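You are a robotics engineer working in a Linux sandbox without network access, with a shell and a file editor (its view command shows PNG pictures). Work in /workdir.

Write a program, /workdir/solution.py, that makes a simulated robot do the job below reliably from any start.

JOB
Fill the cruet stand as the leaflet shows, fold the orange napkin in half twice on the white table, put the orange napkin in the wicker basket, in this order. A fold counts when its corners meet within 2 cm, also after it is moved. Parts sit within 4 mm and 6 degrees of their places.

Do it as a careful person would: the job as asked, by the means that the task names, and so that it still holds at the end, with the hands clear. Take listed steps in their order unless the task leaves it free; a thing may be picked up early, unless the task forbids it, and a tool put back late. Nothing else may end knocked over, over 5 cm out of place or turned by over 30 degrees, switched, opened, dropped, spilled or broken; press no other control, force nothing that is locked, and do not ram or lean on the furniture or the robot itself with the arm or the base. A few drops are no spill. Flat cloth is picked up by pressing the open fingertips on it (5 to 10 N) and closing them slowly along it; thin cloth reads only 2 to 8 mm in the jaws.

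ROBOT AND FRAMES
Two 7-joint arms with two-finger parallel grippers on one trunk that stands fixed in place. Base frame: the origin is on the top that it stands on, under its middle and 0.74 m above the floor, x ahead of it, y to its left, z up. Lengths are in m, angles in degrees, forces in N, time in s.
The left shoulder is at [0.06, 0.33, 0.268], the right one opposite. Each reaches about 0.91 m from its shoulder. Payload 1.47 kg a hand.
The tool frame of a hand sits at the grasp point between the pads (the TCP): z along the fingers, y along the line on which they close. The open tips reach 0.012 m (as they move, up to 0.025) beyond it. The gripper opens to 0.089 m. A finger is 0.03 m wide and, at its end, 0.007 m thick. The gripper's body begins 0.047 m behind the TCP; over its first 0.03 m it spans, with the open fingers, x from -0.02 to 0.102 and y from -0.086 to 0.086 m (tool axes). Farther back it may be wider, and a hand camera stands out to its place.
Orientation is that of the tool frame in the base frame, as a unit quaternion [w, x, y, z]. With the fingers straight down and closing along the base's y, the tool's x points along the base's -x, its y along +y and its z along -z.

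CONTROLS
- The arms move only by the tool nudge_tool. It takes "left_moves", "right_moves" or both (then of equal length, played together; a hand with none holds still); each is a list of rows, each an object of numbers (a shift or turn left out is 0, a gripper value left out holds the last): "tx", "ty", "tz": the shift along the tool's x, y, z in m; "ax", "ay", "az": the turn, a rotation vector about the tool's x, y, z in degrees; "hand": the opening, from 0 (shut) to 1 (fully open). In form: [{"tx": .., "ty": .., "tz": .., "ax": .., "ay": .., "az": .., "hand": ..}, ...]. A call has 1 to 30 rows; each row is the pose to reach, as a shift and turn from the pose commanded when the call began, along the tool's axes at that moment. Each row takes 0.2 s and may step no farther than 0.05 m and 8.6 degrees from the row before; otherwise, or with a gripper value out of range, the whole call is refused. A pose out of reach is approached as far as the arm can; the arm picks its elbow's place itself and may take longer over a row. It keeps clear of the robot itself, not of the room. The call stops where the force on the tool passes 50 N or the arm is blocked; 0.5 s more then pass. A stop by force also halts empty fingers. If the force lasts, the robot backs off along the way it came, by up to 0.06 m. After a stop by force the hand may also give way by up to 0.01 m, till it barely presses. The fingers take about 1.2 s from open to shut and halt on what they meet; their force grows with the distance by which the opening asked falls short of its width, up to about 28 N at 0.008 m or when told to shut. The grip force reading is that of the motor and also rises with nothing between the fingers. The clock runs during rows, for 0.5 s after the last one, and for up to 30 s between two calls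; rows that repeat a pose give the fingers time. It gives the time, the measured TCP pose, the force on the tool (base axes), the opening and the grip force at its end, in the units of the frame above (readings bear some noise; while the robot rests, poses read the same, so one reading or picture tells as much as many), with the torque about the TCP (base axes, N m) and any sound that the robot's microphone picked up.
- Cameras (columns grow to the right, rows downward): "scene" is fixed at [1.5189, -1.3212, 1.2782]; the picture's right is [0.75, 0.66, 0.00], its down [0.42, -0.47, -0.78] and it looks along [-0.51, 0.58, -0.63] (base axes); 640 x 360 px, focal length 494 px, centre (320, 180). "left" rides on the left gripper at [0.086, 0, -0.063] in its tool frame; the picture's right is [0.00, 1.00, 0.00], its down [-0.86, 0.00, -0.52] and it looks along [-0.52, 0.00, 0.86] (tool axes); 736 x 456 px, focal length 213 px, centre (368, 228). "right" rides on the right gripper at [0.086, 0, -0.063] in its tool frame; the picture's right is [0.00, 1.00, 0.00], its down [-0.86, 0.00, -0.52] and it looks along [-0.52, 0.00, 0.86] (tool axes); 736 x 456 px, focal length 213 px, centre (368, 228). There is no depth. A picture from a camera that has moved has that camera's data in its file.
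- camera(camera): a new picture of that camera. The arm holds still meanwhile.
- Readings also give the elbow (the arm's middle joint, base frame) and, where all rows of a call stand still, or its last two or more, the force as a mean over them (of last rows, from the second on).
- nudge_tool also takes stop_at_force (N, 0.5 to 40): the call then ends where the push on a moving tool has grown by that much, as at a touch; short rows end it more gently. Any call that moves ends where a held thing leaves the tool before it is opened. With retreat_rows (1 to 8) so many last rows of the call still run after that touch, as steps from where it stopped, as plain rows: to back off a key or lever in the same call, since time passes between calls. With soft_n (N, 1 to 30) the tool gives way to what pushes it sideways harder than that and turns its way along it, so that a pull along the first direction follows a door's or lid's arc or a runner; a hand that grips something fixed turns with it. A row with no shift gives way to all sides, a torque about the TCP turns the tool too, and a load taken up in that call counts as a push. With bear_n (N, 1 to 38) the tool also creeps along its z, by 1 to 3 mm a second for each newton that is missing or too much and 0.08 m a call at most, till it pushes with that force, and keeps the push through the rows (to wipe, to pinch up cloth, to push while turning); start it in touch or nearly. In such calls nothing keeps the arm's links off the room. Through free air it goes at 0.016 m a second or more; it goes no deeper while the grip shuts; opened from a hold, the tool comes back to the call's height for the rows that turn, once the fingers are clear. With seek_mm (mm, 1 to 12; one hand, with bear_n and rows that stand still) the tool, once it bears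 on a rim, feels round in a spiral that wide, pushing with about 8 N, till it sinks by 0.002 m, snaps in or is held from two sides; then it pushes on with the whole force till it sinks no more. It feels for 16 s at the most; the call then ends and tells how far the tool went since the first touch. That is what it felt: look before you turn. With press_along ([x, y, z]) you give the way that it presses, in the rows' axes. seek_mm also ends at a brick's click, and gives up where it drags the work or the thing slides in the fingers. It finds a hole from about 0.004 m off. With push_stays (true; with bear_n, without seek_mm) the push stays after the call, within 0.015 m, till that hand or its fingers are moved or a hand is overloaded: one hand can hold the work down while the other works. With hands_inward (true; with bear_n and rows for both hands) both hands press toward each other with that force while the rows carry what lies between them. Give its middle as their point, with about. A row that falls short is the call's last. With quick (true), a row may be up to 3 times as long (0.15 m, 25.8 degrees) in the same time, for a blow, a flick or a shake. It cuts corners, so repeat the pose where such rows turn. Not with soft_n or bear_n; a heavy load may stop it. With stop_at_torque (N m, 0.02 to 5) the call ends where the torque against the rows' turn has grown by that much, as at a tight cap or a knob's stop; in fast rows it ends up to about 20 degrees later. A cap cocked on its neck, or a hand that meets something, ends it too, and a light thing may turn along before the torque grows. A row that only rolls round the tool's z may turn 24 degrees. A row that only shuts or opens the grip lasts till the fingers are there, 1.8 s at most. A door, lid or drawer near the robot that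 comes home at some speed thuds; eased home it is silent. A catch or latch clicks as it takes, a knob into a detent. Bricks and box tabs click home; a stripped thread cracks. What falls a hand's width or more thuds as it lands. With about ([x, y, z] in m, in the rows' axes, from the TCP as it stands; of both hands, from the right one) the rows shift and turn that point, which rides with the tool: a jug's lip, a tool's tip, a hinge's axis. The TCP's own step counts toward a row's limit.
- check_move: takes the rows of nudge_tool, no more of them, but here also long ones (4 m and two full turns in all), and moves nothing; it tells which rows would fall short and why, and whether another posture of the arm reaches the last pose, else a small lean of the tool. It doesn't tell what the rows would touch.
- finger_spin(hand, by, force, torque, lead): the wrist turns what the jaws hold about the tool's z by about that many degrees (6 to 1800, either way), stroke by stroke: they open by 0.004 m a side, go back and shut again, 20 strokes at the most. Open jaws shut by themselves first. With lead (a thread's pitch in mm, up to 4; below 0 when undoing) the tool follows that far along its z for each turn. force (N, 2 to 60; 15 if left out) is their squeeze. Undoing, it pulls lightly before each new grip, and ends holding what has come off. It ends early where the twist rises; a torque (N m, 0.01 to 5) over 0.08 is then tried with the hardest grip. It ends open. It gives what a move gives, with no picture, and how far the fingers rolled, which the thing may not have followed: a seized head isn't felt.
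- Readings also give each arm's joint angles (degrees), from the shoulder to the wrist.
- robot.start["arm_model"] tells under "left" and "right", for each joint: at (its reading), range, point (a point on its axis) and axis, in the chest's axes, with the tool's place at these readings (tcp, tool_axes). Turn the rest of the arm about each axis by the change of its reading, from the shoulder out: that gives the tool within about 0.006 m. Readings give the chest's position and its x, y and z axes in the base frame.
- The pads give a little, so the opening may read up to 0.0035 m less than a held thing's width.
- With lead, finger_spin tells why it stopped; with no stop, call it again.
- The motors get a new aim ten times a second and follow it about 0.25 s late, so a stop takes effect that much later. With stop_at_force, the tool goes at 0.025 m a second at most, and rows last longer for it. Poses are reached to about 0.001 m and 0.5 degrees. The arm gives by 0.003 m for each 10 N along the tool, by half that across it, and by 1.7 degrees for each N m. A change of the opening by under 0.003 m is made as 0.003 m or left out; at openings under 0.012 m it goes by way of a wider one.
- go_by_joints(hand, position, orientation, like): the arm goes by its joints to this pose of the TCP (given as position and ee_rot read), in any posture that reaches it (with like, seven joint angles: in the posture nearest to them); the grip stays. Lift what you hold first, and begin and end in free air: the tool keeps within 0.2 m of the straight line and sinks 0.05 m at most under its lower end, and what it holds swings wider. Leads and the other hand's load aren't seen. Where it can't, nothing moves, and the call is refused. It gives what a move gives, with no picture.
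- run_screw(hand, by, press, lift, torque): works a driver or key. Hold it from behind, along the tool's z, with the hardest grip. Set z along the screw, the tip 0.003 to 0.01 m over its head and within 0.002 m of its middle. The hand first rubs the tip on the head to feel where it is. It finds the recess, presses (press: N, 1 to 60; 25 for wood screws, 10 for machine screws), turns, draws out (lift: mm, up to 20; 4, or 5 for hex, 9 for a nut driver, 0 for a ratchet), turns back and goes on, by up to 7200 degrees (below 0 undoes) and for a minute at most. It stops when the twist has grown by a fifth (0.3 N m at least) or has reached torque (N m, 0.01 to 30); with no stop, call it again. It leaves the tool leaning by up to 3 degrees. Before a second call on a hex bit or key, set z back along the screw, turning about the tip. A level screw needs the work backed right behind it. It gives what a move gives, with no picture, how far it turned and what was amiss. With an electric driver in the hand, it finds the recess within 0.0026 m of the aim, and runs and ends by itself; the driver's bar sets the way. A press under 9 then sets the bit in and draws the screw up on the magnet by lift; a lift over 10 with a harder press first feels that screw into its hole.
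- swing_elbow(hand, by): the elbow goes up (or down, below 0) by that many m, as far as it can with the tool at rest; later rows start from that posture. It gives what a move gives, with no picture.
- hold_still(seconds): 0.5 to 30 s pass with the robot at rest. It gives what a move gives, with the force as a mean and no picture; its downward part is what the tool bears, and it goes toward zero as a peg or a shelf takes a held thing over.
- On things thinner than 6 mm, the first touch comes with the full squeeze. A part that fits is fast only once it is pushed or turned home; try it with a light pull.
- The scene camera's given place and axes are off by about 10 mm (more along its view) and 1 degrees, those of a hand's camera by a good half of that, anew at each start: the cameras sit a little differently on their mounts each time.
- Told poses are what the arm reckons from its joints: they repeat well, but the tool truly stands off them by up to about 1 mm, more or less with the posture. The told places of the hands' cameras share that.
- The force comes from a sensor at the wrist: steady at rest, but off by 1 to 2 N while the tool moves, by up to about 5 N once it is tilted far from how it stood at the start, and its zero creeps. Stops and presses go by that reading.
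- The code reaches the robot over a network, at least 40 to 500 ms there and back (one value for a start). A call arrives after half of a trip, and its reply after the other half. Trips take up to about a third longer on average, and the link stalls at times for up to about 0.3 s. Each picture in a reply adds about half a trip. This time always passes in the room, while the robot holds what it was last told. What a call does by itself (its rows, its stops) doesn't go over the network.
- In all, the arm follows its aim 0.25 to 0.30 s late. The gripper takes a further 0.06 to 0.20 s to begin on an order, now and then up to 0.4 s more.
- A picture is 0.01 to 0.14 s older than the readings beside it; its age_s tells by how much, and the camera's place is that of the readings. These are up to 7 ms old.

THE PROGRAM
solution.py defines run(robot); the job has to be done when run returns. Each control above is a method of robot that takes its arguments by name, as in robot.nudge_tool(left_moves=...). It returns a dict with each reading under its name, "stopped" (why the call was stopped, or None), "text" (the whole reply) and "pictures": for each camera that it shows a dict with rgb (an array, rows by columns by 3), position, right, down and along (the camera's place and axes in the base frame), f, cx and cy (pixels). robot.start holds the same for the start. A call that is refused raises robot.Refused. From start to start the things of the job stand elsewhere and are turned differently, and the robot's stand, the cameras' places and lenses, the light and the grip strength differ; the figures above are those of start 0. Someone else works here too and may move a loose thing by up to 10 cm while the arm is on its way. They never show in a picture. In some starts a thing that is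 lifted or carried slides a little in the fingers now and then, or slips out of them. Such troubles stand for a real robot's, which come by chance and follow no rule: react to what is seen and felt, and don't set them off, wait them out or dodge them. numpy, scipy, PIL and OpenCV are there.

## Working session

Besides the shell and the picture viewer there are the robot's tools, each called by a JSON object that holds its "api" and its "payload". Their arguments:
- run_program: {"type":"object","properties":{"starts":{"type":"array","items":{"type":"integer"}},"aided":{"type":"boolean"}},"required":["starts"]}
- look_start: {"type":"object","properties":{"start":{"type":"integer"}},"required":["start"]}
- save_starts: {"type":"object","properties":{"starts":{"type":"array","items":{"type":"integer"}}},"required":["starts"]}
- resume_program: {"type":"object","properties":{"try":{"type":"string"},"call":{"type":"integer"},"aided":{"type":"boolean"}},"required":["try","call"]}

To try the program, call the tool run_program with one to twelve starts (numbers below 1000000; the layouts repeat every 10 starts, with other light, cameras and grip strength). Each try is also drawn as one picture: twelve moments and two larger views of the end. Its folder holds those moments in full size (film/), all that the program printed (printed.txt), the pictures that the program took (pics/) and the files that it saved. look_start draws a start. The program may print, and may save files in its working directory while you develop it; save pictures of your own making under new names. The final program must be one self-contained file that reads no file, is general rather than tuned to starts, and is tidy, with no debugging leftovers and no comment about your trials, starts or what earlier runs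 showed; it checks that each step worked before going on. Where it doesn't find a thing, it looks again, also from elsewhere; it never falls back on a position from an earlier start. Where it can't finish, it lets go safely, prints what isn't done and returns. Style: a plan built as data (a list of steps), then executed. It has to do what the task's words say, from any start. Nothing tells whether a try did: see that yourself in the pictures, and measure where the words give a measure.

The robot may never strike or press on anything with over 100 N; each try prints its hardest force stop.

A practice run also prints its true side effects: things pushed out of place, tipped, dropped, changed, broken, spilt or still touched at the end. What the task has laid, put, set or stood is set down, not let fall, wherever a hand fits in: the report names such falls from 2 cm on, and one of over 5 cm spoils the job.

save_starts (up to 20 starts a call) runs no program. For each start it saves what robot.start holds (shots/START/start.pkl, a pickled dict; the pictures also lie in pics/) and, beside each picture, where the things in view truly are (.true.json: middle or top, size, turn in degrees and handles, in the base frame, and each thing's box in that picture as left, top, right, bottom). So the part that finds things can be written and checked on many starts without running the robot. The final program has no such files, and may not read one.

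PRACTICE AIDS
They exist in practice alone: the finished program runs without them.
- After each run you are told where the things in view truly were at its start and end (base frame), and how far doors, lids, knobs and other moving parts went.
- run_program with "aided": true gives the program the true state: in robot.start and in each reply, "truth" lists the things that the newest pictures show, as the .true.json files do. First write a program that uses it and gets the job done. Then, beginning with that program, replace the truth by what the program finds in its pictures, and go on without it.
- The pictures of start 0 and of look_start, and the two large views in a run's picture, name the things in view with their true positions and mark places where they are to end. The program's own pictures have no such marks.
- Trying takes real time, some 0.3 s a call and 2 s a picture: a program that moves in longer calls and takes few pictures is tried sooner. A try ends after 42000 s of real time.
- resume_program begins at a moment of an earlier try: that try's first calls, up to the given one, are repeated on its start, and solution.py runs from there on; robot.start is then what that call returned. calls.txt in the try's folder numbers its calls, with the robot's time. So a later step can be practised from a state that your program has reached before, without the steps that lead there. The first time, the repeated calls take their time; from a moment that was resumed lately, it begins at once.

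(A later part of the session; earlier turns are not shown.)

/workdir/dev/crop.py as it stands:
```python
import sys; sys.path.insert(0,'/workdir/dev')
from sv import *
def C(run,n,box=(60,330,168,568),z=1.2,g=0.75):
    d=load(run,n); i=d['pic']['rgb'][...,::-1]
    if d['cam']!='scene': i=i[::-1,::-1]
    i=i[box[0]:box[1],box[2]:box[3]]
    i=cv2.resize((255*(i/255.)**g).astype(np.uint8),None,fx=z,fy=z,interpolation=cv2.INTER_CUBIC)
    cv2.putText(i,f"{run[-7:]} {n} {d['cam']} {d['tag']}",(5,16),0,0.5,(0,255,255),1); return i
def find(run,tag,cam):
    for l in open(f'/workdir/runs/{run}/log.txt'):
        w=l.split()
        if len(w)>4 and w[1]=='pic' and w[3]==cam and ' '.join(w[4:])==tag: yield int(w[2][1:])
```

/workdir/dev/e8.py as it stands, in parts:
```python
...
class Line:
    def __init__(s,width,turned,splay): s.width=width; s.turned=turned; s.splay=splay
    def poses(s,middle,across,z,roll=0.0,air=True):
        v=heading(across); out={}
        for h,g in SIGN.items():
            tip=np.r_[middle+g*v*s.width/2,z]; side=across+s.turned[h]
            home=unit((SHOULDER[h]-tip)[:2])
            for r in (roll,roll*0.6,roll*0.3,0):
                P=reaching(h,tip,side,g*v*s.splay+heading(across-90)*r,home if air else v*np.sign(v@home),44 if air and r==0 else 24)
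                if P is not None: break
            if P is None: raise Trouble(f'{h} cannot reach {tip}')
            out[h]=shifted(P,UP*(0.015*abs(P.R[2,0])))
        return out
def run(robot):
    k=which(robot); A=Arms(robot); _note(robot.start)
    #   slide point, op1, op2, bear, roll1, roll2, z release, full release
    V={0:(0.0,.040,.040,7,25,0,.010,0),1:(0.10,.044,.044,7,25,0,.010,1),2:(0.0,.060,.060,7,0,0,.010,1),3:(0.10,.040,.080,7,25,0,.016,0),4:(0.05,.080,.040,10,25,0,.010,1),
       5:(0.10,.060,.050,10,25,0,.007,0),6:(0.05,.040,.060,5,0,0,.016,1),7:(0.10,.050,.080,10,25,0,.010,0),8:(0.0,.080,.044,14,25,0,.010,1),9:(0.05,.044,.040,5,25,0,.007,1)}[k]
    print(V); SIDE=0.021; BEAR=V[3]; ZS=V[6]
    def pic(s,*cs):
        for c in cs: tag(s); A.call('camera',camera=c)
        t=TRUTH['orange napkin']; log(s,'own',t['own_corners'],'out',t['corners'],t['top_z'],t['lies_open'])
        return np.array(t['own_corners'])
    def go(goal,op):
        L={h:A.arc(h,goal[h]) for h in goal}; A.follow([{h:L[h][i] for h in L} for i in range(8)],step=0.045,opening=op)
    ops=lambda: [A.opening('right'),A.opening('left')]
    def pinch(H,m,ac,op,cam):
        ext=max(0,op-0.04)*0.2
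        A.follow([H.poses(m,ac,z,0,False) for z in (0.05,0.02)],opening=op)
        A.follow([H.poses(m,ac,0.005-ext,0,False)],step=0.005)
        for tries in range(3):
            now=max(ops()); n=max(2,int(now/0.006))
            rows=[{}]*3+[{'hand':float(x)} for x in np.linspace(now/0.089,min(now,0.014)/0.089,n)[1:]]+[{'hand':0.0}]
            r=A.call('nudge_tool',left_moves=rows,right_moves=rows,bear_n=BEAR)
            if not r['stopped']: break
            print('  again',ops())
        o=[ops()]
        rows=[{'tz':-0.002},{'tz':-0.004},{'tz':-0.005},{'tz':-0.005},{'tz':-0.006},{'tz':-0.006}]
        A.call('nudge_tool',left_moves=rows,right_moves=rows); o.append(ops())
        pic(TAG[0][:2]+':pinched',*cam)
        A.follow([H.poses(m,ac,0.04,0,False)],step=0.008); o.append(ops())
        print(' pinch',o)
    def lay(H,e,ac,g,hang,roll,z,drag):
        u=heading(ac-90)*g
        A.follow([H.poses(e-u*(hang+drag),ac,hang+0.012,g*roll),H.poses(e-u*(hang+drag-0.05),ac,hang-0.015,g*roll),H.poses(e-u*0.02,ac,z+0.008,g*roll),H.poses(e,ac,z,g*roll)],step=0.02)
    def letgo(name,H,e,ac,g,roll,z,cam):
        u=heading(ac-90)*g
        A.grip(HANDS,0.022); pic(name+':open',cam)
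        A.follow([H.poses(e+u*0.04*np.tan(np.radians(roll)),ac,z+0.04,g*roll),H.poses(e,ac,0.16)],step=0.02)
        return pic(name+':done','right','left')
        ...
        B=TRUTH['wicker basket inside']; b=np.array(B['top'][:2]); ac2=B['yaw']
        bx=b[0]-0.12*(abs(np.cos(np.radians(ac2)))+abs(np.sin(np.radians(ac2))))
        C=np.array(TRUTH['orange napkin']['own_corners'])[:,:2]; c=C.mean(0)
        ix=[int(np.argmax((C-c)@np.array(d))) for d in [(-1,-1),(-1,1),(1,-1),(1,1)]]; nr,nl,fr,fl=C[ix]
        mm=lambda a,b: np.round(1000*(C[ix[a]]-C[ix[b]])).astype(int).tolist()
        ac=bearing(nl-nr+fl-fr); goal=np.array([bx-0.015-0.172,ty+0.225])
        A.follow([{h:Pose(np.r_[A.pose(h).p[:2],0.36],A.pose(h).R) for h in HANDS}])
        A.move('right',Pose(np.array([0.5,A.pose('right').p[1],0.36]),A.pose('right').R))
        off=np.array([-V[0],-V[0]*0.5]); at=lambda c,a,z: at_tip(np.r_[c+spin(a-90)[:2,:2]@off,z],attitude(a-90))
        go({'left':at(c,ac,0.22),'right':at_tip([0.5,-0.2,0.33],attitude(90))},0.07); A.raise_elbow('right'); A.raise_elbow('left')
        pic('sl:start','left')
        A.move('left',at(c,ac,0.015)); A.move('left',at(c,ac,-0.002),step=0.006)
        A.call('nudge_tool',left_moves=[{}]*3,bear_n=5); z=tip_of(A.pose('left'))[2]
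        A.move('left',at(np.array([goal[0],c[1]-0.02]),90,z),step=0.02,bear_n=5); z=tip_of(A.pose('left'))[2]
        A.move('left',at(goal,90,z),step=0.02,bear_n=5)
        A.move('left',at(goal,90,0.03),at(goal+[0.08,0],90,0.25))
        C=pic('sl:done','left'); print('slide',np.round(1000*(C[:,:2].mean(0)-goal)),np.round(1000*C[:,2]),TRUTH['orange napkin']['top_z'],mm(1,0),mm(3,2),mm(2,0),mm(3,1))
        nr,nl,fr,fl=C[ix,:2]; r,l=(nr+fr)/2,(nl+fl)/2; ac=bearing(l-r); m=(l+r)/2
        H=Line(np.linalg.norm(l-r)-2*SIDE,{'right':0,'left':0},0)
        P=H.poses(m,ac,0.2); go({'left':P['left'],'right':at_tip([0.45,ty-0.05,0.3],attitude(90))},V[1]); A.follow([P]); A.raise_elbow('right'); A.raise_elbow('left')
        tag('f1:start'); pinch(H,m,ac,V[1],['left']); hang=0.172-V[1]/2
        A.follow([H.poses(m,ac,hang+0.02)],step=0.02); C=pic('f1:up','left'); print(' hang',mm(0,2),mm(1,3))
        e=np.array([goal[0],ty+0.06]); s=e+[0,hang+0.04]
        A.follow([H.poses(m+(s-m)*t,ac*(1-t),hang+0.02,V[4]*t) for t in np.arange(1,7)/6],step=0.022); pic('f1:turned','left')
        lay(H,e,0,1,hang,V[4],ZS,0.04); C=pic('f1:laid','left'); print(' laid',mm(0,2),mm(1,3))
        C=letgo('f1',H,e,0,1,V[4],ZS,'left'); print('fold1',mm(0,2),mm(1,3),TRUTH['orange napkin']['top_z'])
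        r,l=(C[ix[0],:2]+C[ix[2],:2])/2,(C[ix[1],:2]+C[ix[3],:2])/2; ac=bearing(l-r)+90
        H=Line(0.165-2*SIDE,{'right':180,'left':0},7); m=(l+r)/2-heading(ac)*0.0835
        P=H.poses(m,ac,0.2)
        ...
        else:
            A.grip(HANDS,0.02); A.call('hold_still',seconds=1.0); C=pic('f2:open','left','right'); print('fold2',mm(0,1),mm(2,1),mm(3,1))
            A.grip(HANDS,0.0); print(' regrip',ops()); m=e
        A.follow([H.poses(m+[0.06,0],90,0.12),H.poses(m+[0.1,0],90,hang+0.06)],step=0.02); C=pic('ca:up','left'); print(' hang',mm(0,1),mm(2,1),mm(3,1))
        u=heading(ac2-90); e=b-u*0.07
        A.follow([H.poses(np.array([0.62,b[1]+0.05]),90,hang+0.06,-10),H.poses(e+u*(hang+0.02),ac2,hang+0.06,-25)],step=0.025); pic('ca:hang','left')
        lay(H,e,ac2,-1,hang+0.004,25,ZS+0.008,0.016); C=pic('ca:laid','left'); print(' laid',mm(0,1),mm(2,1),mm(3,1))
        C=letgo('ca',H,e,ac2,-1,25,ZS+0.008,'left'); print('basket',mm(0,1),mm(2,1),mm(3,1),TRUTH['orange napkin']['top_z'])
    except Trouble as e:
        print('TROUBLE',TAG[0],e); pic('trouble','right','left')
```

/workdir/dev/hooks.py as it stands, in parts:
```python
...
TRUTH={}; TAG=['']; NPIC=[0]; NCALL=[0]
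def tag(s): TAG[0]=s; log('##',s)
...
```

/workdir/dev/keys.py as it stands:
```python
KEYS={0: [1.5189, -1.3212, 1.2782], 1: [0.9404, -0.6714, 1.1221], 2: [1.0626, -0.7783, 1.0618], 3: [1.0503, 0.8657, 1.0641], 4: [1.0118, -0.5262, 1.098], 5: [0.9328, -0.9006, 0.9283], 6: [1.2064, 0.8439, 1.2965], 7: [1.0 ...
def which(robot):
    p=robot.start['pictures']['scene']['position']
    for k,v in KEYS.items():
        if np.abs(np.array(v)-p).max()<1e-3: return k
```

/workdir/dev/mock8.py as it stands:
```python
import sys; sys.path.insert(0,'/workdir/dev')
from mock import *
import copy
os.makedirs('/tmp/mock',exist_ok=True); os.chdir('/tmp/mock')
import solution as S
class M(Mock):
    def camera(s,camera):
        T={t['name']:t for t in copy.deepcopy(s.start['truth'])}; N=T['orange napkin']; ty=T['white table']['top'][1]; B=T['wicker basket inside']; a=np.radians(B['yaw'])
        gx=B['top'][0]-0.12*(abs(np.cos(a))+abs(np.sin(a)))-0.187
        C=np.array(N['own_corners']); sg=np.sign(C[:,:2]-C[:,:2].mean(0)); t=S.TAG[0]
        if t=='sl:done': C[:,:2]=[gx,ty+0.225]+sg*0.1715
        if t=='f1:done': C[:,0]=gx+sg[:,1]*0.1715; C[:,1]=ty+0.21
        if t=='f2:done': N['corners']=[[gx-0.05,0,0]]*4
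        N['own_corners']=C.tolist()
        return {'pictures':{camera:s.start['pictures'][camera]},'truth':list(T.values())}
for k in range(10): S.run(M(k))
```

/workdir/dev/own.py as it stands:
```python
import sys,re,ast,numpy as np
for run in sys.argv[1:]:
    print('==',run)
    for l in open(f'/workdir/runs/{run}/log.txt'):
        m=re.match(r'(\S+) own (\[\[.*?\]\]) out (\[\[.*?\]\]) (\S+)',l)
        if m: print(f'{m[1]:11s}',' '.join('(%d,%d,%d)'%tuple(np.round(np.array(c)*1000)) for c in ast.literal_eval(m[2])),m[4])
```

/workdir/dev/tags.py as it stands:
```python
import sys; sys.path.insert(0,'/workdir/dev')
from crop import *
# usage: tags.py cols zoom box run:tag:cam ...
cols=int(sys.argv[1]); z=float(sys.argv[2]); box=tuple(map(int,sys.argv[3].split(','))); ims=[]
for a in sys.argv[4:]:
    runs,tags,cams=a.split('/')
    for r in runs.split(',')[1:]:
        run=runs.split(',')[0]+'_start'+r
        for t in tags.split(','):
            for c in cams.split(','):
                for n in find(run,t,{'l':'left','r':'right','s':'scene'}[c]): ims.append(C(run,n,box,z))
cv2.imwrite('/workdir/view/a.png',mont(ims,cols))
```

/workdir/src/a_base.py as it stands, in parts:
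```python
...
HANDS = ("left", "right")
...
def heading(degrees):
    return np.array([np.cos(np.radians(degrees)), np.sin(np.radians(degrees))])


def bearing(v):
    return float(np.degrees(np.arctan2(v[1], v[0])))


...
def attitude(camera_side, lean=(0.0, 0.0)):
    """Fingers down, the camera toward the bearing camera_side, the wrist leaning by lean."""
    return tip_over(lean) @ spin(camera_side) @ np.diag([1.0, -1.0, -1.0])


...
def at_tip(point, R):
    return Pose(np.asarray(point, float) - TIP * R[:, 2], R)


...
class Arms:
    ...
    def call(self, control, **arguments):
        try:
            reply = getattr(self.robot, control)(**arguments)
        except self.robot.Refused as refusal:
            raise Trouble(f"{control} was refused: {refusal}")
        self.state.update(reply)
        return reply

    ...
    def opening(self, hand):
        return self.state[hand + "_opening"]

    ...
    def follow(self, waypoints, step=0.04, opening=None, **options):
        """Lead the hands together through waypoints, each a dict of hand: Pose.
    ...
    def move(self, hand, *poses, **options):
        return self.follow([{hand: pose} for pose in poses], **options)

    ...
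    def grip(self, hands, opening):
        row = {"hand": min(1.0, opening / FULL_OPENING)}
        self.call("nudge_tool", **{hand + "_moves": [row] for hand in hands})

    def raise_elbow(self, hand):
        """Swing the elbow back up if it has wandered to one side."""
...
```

View /workdir/view/a.png

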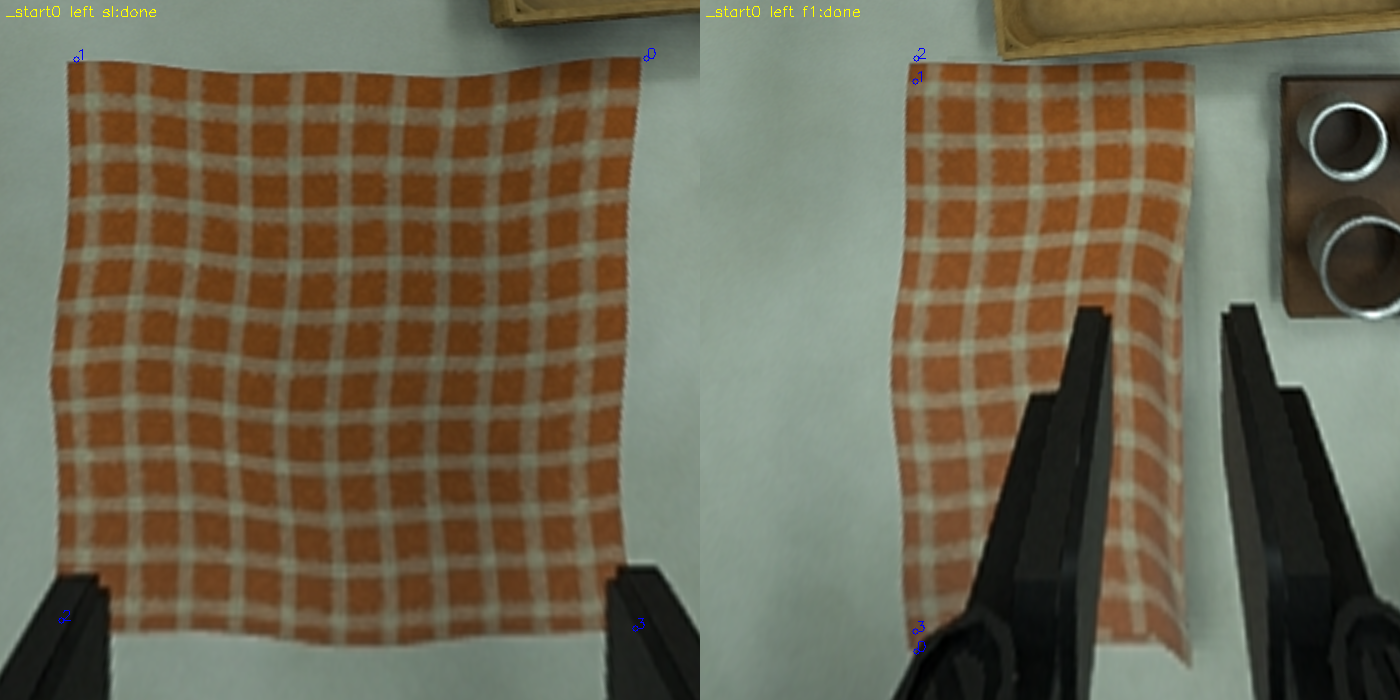

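```bash
cd /workdir; python dev/own.py 010_start3 010_start7 010_start2| grep -E "==|f1:(pin|done)|f2|ca:up"; python dev/tags.py 2 1.6 170,456,118,618 010,3/f2:pinched,f2:half,f2:up/r,l 010,3/ca:up/l
```

```text
== 010_start3
f1:pinched  (552,240,1) (533,583,1) (231,570,1) (254,228,1) 0.019
f1:done     (218,381,1) (560,385,1) (574,384,1) (231,384,2) 0.017
f2:hover    (218,381,1) (560,385,1) (574,384,1) (231,384,2) 0.017
f2:pinched  (235,361,1) (529,375,1) (534,379,2) (258,375,1) 0.035
f2:half     (297,367,1) (469,376,1) (474,380,2) (322,382,1) 0.123
f2:up       (351,336,1) (410,371,17) (414,371,16) (372,380,18) 0.185
f2:laid     (515,350,1) (520,376,2) (525,379,3) (509,377,1) 0.051
f2:open     (515,350,1) (520,376,1) (525,379,2) (509,378,1) 0.046
ca:up       (471,345,27) (500,375,55) (501,370,54) (491,378,55) 0.224
== 010_start7
f1:pinched  (538,46,1) (512,389,1) (210,370,1) (241,28,1) 0.019
f1:done     (204,183,1) (548,186,1) (560,186,1) (216,183,2) 0.016
f2:hover    (204,183,1) (548,186,1) (560,186,1) (216,183,2) 0.016
f2:pinched  (240,178,1) (517,176,1) (520,183,2) (252,181,2) 0.038
f2:half     (298,171,1) (449,185,1) (451,194,2) (312,176,2) 0.126
f2:up       (343,133,1) (377,176,18) (388,180,19) (371,169,19) 0.188
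f2:laid     (497,135,1) (509,168,1) (512,180,2) (488,166,1) 0.048
f2:open     (498,135,1) (509,168,1) (513,179,1) (489,165,1) 0.047
ca:up       (462,144,32) (475,175,59) (484,189,60) (460,175,61) 0.229
== 010_start2
f1:pinched  (532,-69,1) (530,274,1) (257,287,1) (235,-56,1) 0.023
f1:done     (214,85,1) (559,78,1) (567,82,2) (224,86,2) 0.028
f2:hover    (214,85,1) (559,78,1) (567,82,2) (224,86,2) 0.028
f2:pinched  (234,75,1) (537,74,1) (545,79,2) (250,76,2) 0.032
f2:half     (282,87,1) (477,82,1) (484,87,2) (310,94,1) 0.115
f2:up       (389,77,1) (403,67,3) (403,79,14) (367,90,37) 0.186
f2:laid     (519,68,1) (525,67,2) (522,82,2) (480,88,1) 0.039
f2:open     (520,69,1) (526,68,2) (523,83,2) (482,89,1) 0.035
f2:done     (520,69,1) (526,68,2) (523,83,1) (482,89,1) 0.033
ca:up       (473,57,49) (475,51,53) (506,96,89) (465,62,74) 0.238
```

View /workdir/view/a.png

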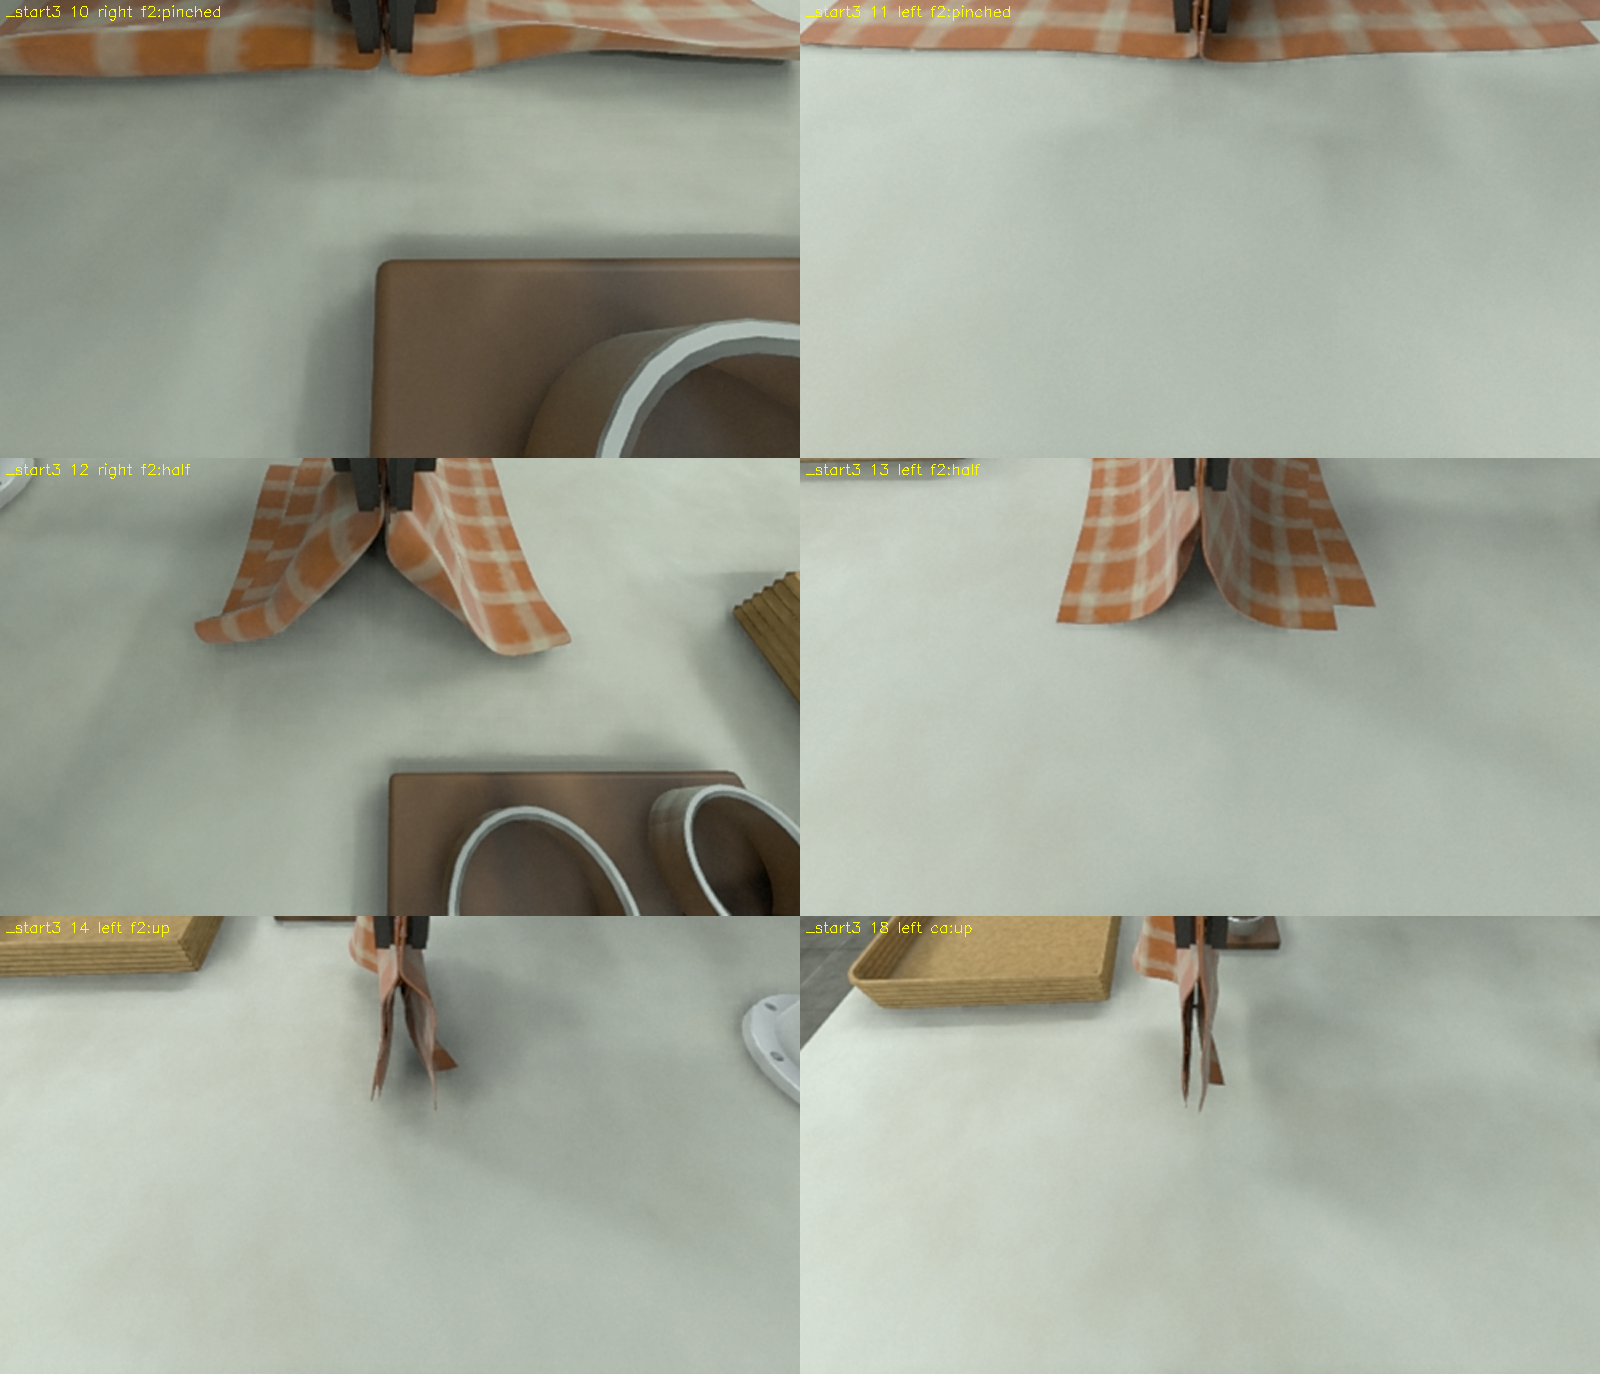

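```bash
cd /workdir; tail -12 runs/010_start8/log.txt | cut -c1-330; grep -A12 "## f1:turned" runs/010_start1/log.txt | grep nudge | cut -c1-420; grep -n "bear_n" runs/010_start3/log.txt | cut -c1-330; grep -A4 "## f2:hover" runs/010_start7/log.txt | tail -3 | cut -c1-330
```

```text
16 40.3 nudge_  L5 [0.3718, 0.2508, 0.0212] F[0.0, -0.1, 0.1] o0.0799 g0.2 J[1.5, -0.1, 12.8, 159.3, -0.8, 20.8, 104.5] R5 [0.3688, -0.0482, 0.0223] F[-0.1, -0.2, 0.1] o0.0799 g0.1 J[13.6, 15.3, 27.1, 139.6, -14.3, 27.4, -36.9]  
17 98.0 nudge_ {'bear_n': 14} L16 [0.3742, 0.2505, -0.0125] F[-0.7, 1.0, 13.3] o0.0745 g4.7 J[2.9, 8.7, 9.7, 158.4, -7.6, 13.1, 109.3] R16 [0.3719, -0.046, -0.0128] F[-0.6, -0.1, 14.7] o0.0745 g3.8 J[17.4, 22.0, 22.2, 138.2, -21.2, 22.6, -31.6]  
18 100.0 nudge_  L6 [0.3737, 0.2508, -0.0089] F[0.1, 0.3, 8.3] o0.0721 g5.7 J[2.8, 7.6, 10.0, 158.8, -6.9, 13.6, 109.0] R6 [0.3716, -0.046, -0.01] F[0.2, 0.5, 8.1] o0.0729 g5.0 J[17.2, 21.4, 22.5, 138.3, -20.8, 23.0, -31.9]  
## f1:pinched
19 pic v002 left f1:pinched
f1:pinched own [[0.501, -0.073, 0.001], [0.492, 0.271, 0.001], [0.245, 0.278, 0.001], [0.244, -0.065, 0.001]] out [[0.245, 0.278, 0.001], [0.244, -0.065, 0.001], [0.501, -0.073, 0.001], [0.492, 0.271, 0.001]] 0.027 0.78
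20 102.6 nudge_  L10 [0.3703, 0.252, 0.03] F[0.0, -0.2, 0.1] o0.0124 g1.8 J[2.1, -2.4, 12.3, 159.6, 0.7, 22.8, 103.2] R10 [0.3676, -0.0491, 0.0296] F[0.0, 0.4, 0.1] o0.02 g1.3 J[13.3, 13.8, 27.8, 139.9, -13.5, 28.5, -37.1] stopped in row 6 (left hand): the held thing left the tool; the commanded pose is now the measured one 
## trouble
21 pic v003 right trouble
## trouble
22 pic v004 left trouble
trouble own [[0.502, -0.076, 0.001], [0.503, 0.268, 0.001], [0.236, 0.277, 0.001], [0.235, -0.067, 0.001]] out [[0.236, 0.277, 0.001], [0.235, -0.067, 0.001], [0.502, -0.076, 0.001], [0.503, 0.268, 0.001]] 0.021 0.81
26 62.2 nudge_  L15 [0.5318, 0.1396, 0.0389] F[-0.8, -0.8, 0.2] o0.0024 g9.5 J[25.9, 31.8, 4.9, 106.4, -28.7, 58.3, 48.9] R15 [0.2347, 0.1407, 0.0405] F[0.1, -0.4, 0.2] o0.0021 g27.9 J[36.7, 21.1, 30.8, 140.9, 5.7, -2.0, 58.0] stopped in row 15 (right hand): the arm was blocked; the commanded pose is now the measured one 
11:9 19.2 nudge_ {'bear_n': 5} L3 [0.5554, 0.4977, 0.0196] F[-0.9, -0.6, 4.2] o0.0698 g0.3 J[17.9, 35.7, -38.5, 114.6, 33.8, 41.0, -35.8]  
12:10 22.4 nudge_ {'bear_n': 5} L13 [0.2985, 0.4886, 0.0197] F[1.5, 0.2, 6.0] o0.0706 g1.6 J[20.6, -9.2, -60.3, 165.4, -23.0, 20.7, -17.8]  
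13:11 24.5 nudge_ {'bear_n': 5} L7 [0.2972, 0.3496, 0.0198] F[0.4, 1.4, 5.5] o0.0706 g1.1 J[22.5, -16.5, -36.4, 174.5, -27.9, 21.3, 13.4]  
24:19 46.2 nudge_ {'bear_n': 7} L9 [0.3829, 0.5551, 0.0259] F[0.4, -0.1, 6.1] o0.002 g10.9 J[-0.3, 11.5, -32.7, 144.8, 14.4, 26.1, 48.6] R9 [0.402, 0.2593, 0.0259] F[0.1, -0.5, 7.0] o0.0023 g5.8 J[48.6, 58.0, 18.9, 64.9, -18.3, 59.8, -25.1]  
59:39 85.3 nudge_ {'bear_n': 7} L16 [0.3981, 0.364, 0.0274] F[0.7, 0.8, 6.9] o0.0031 g8.4 J[8.7, 1.9, -15.9, 154.9, 18.0, 24.8, 66.6] R16 [0.3981, 0.2387, 0.0274] F[0.1, 1.0, 7.1] o0.0031 g6.6 J[60.7, 46.8, -3.1, 84.3, 8.8, 42.8, 142.2]  
f2:hover own [[0.204, 0.183, 0.001], [0.548, 0.186, 0.001], [0.56, 0.186, 0.001], [0.216, 0.183, 0.002]] out [[0.204, 0.183, 0.001], [0.221, 0.021, 0.013], [0.558, 0.018, 0.009], [0.56, 0.186, 0.001]] 0.016 0.53
35 67.7 nudge_  L5 [0.3804, 0.1658, 0.0469] F[-0.2, 0.4, -0.2] o0.0792 g0.1 J[13.2, -0.3, 12.5, 153.5, 15.3, 24.9, 102.1] R5 [0.3842, 0.0366, 0.0467] F[0.6, -0.3, 0.3] o0.08 g0.0 J[-0.7, 26.8, 47.0, 127.7, -27.3, 31.5, 155.1]  
36 69.3 nudge_  L5 [0.3831, 0.1661, 0.0233] F[0.1, 0.4, 0.2] o0.0792 g0.0 J[13.1, 4.8, 12.7, 153.6, 16.6, 19.2, 100.9] R5 [0.3828, 0.0365, 0.0228] F[0.3, 0.0, 0.2] o0.08 g0.0 J[3.2, 29.3, 42.4, 128.0, -31.3, 28.2, 157.6]  
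```

```bash
cd /workdir; python - <<'E'
s=open('dev/e8.py').read()
a=s.index("    #   slide point"); b=s.index("    def pic(s,*cs)")
s=s[:a]+'''    #   psi, op1, lay dir, bias, op2, bear2, mode
    V={0:(14,.042,1,.005,.08,9,0),1:(7,.08,1,.005,.08,9,0),2:(0,.042,-1,.005,.08,9,0),3:(20,.042,1,.005,.08,9,1),4:(14,.042,1,.005,.085,7,1),
       5:(0,.042,1,-.003,.08,9,1),6:(14,.08,1,.005,.08,9,0),7:(10,.06,1,.005,.074,9,0),8:(14,.042,-1,.005,.08,9,1),9:(28,.042,1,.005,.08,9,2),10:(0,.042,1,.005,.08,9,2),12:(14,.042,1,.005,.085,9,2)}[k]
    print(V); SIDE=0.021; ZS=0.012
'''+s[b:]
s=s.replace("def poses(s,middle,across,z,roll=0.0,air=True):","def poses(s,middle,across,z,roll=0.0,air=True,psi=0):").replace("side=across+s.turned[h]","side=across+s.turned[h]-psi")
a=s.index("    def pinch("); b=s.index("    def lay(")
s=s[:a]+'''    def close(hs,to,bear,**kw):
        for tries in range(3):
            now=max(A.opening(h) for h in hs); n=max(2,int((now-to)/0.006))
            rows=[{}]*2+[{'hand':float(x)} for x in np.linspace(now/0.089,min(now,max(to,0.014))/0.089,n)[1:]]+([{'hand':0.0}] if to==0 else [{}]*2)
            r=A.call('nudge_tool',**{h+'_moves':rows for h in hs},bear_n=bear,**kw)
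            if not r['stopped']: break
            print('  again',ops())
    def pinch(H,m,ac,op,cam,bear,psi=0,mode=0,first='right'):
        ext=max(0,op-0.04)*0.2; other=[h for h in HANDS if h!=first]
        A.follow([H.poses(m,ac,z,0,False,psi) for z in (0.05,0.02)],opening=op)
        if mode==1:
            A.move(first,H.poses(m,ac,0.005-ext,0,False,psi)[first],step=0.005); close([first],0.03,bear); pic('f2:first',*cam)
            A.move(other[0],H.poses(m,ac,0.005-ext,0,False,psi)[other[0]],step=0.005); close(other,0.03,bear); pic('f2:mid',*cam)
        else:
            A.follow([H.poses(m,ac,0.005-ext,0,False,psi)],step=0.005)
        if mode==2:
            for to in (0.06,0.04,0.022): close(HANDS,to,bear,push_stays=True); pic('f2:mid',*cam[1:])
        close(HANDS,0,bear); o=[ops()]
        rows=[{'tz':-0.002},{'tz':-0.004},{'tz':-0.005},{'tz':-0.005},{'tz':-0.006},{'tz':-0.006}]
        A.call('nudge_tool',left_moves=rows,right_moves=rows); o.append(ops())
        pic(TAG[0][:2]+':pinched',*cam)
        A.follow([H.poses(m,ac,0.04,0,False)],step=0.008); o.append(ops())
        print(' pinch',o)
'''+s[b:]
s=s.replace("off=np.array([-V[0],-V[0]*0.5])","off=np.zeros(2)")
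a=s.index("        tag('f1:start')"); b=s.index("    except Trouble")
s=s[:a]+'''        tag('f1:start'); pinch(H,m,ac,V[1],['left'],7,V[0]); hang=0.172-V[1]/2; g=V[2]
        A.follow([H.poses(m,ac,hang+0.02)],step=0.02); C=pic('f1:up','left'); print(' hang',mm(0,2),mm(1,3))
        e=np.array([goal[0],ty+0.04+V[1]/2 if g>0 else ty+0.06+hang]); s=e+[0,g*(hang+0.04)]
        A.follow([H.poses(m+(s-m)*t,ac*(1-t),hang+0.02) for t in np.arange(1,7)/6],step=0.022)
        lay(H,e,0,g,hang,0,ZS,0.04)
        C=letgo('f1',H,e,0,g,0,ZS,'left'); print('fold1',mm(0,2),mm(1,3),TRUTH['orange napkin']['top_z'])
        r,l=(C[ix[0],:2]+C[ix[2],:2])/2,(C[ix[1],:2]+C[ix[3],:2])/2; ac=bearing(l-r)+90
        H=Line(0.165-2*SIDE,{'right':180,'left':0},7); m=(l+r)/2-g*heading(ac)*0.0835+[V[3],0]
        P=H.poses(m,ac,0.2)
        go({'right':at_tip([0.38,ty+0.0,0.28],attitude(-45)),'left':at_tip([0.5,ty+0.28,0.2],attitude(45))},V[4]); go(P,V[4]); A.raise_elbow('right'); A.raise_elbow('left')
        pic('f2:hover','right'); pinch(H,m,ac,V[4],['right','left'][::g],V[5],0,V[6],'right' if g>0 else 'left'); hang=0.172-V[4]/2; cam='left' if g>0 else 'right'
        A.follow([H.poses(m,ac,hang+0.03)],step=0.02); C=pic('f2:up',cam); print(' hang',mm(0,1),mm(2,1),mm(3,1))
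        e=np.array([bx-0.02-hang-0.05,m[1]])
        lay(H,e,90,-1,hang,0,ZS+0.002,0.05)
        A.grip(HANDS,0.02); A.call('hold_still',seconds=1.0); C=pic('f2:open',cam); print('fold2',mm(0,1),mm(2,1),mm(3,1))
        A.grip(HANDS,0.0); m=e
        A.follow([H.poses(m+[0.06,0],90,0.11),H.poses(m+[0.1,0],90,hang+0.06)],step=0.02); C=pic('ca:up',cam)
        u=heading(ac2-90); e=b-u*0.055
        A.follow([H.poses(np.array([0.62,b[1]+0.05]),90,hang+0.06,-10),H.poses(e+u*(hang+0.025),ac2,hang+0.06,-25)],step=0.025)
        lay(H,e,ac2,-1,hang+0.004,25,ZS+0.008,0.021)
        C=letgo('ca',H,e,ac2,-1,25,ZS+0.008,cam); print('basket',mm(0,1),mm(2,1),mm(3,1),TRUTH['orange napkin']['top_z'])
'''+s[b:]
s=s.replace("print('slide',np.round(1000*(C[:,:2].mean(0)-goal)),np.round(1000*C[:,2]),TRUTH['orange napkin']['top_z'],mm(1,0),mm(3,2),mm(2,0),mm(3,1))","")
s=s.replace("        pic('sl:start','left')\n","")
open('dev/e9.py','w').write(s)
E
cat src/a_base.py dev/keys.py dev/hooks.py dev/e9.py > solution.py; sed -i 's/for k in range(10): S.run/for k in list(range(11))+[12]: S.run/' dev/mock8.py; python dev/mock8.py 2>&1| grep -E "TROUBLE|^\(|Error|basket|line" | cut -c1-120
```

```text
(14, 0.042, 1, 0.005, 0.08, 9, 0)
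basket [-1, -344, 0] [341, -351, 0] [342, -7, 0] 0.002
(7, 0.08, 1, 0.005, 0.08, 9, 0)
basket [26, -343, 0] [367, -323, 0] [341, 20, 0] 0.002
(0, 0.042, -1, 0.005, 0.08, 9, 0)
basket [21, -343, 0] [363, -329, 0] [342, 14, 0] 0.002
(20, 0.042, 1, 0.005, 0.08, 9, 1)
basket [36, -342, 0] [377, -312, 0] [341, 29, 0] 0.002
(14, 0.042, 1, 0.005, 0.085, 7, 1)
basket [-18, -344, 0] [323, -368, 0] [341, -24, 0] 0.002
(0, 0.042, 1, -0.003, 0.08, 9, 1)
basket [-13, -344, 0] [329, -363, 0] [341, -20, 0] 0.002
(14, 0.08, 1, 0.005, 0.08, 9, 0)
basket [77, -335, 0] [412, -265, 0] [335, 70, 0] 0.002
(10, 0.06, 1, 0.005, 0.074, 9, 0)
basket [15, -343, 0] [357, -334, 0] [342, 9, 0] 0.002
(14, 0.042, -1, 0.005, 0.08, 9, 1)
basket [-11, -344, 0] [331, -361, 0] [341, -18, 0] 0.002
(28, 0.042, 1, 0.005, 0.08, 9, 2)
basket [-26, -343, 0] [314, -376, 0] [340, -33, 0] 0.002
(0, 0.042, 1, 0.005, 0.08, 9, 2)
basket [-1, -344, 0] [341, -351, 0] [342, -7, 0] 0.002
(14, 0.042, 1, 0.005, 0.085, 9, 2)
basket [21, -343, 0] [363, -329, 0] [342, 14, 0] 0.002
```

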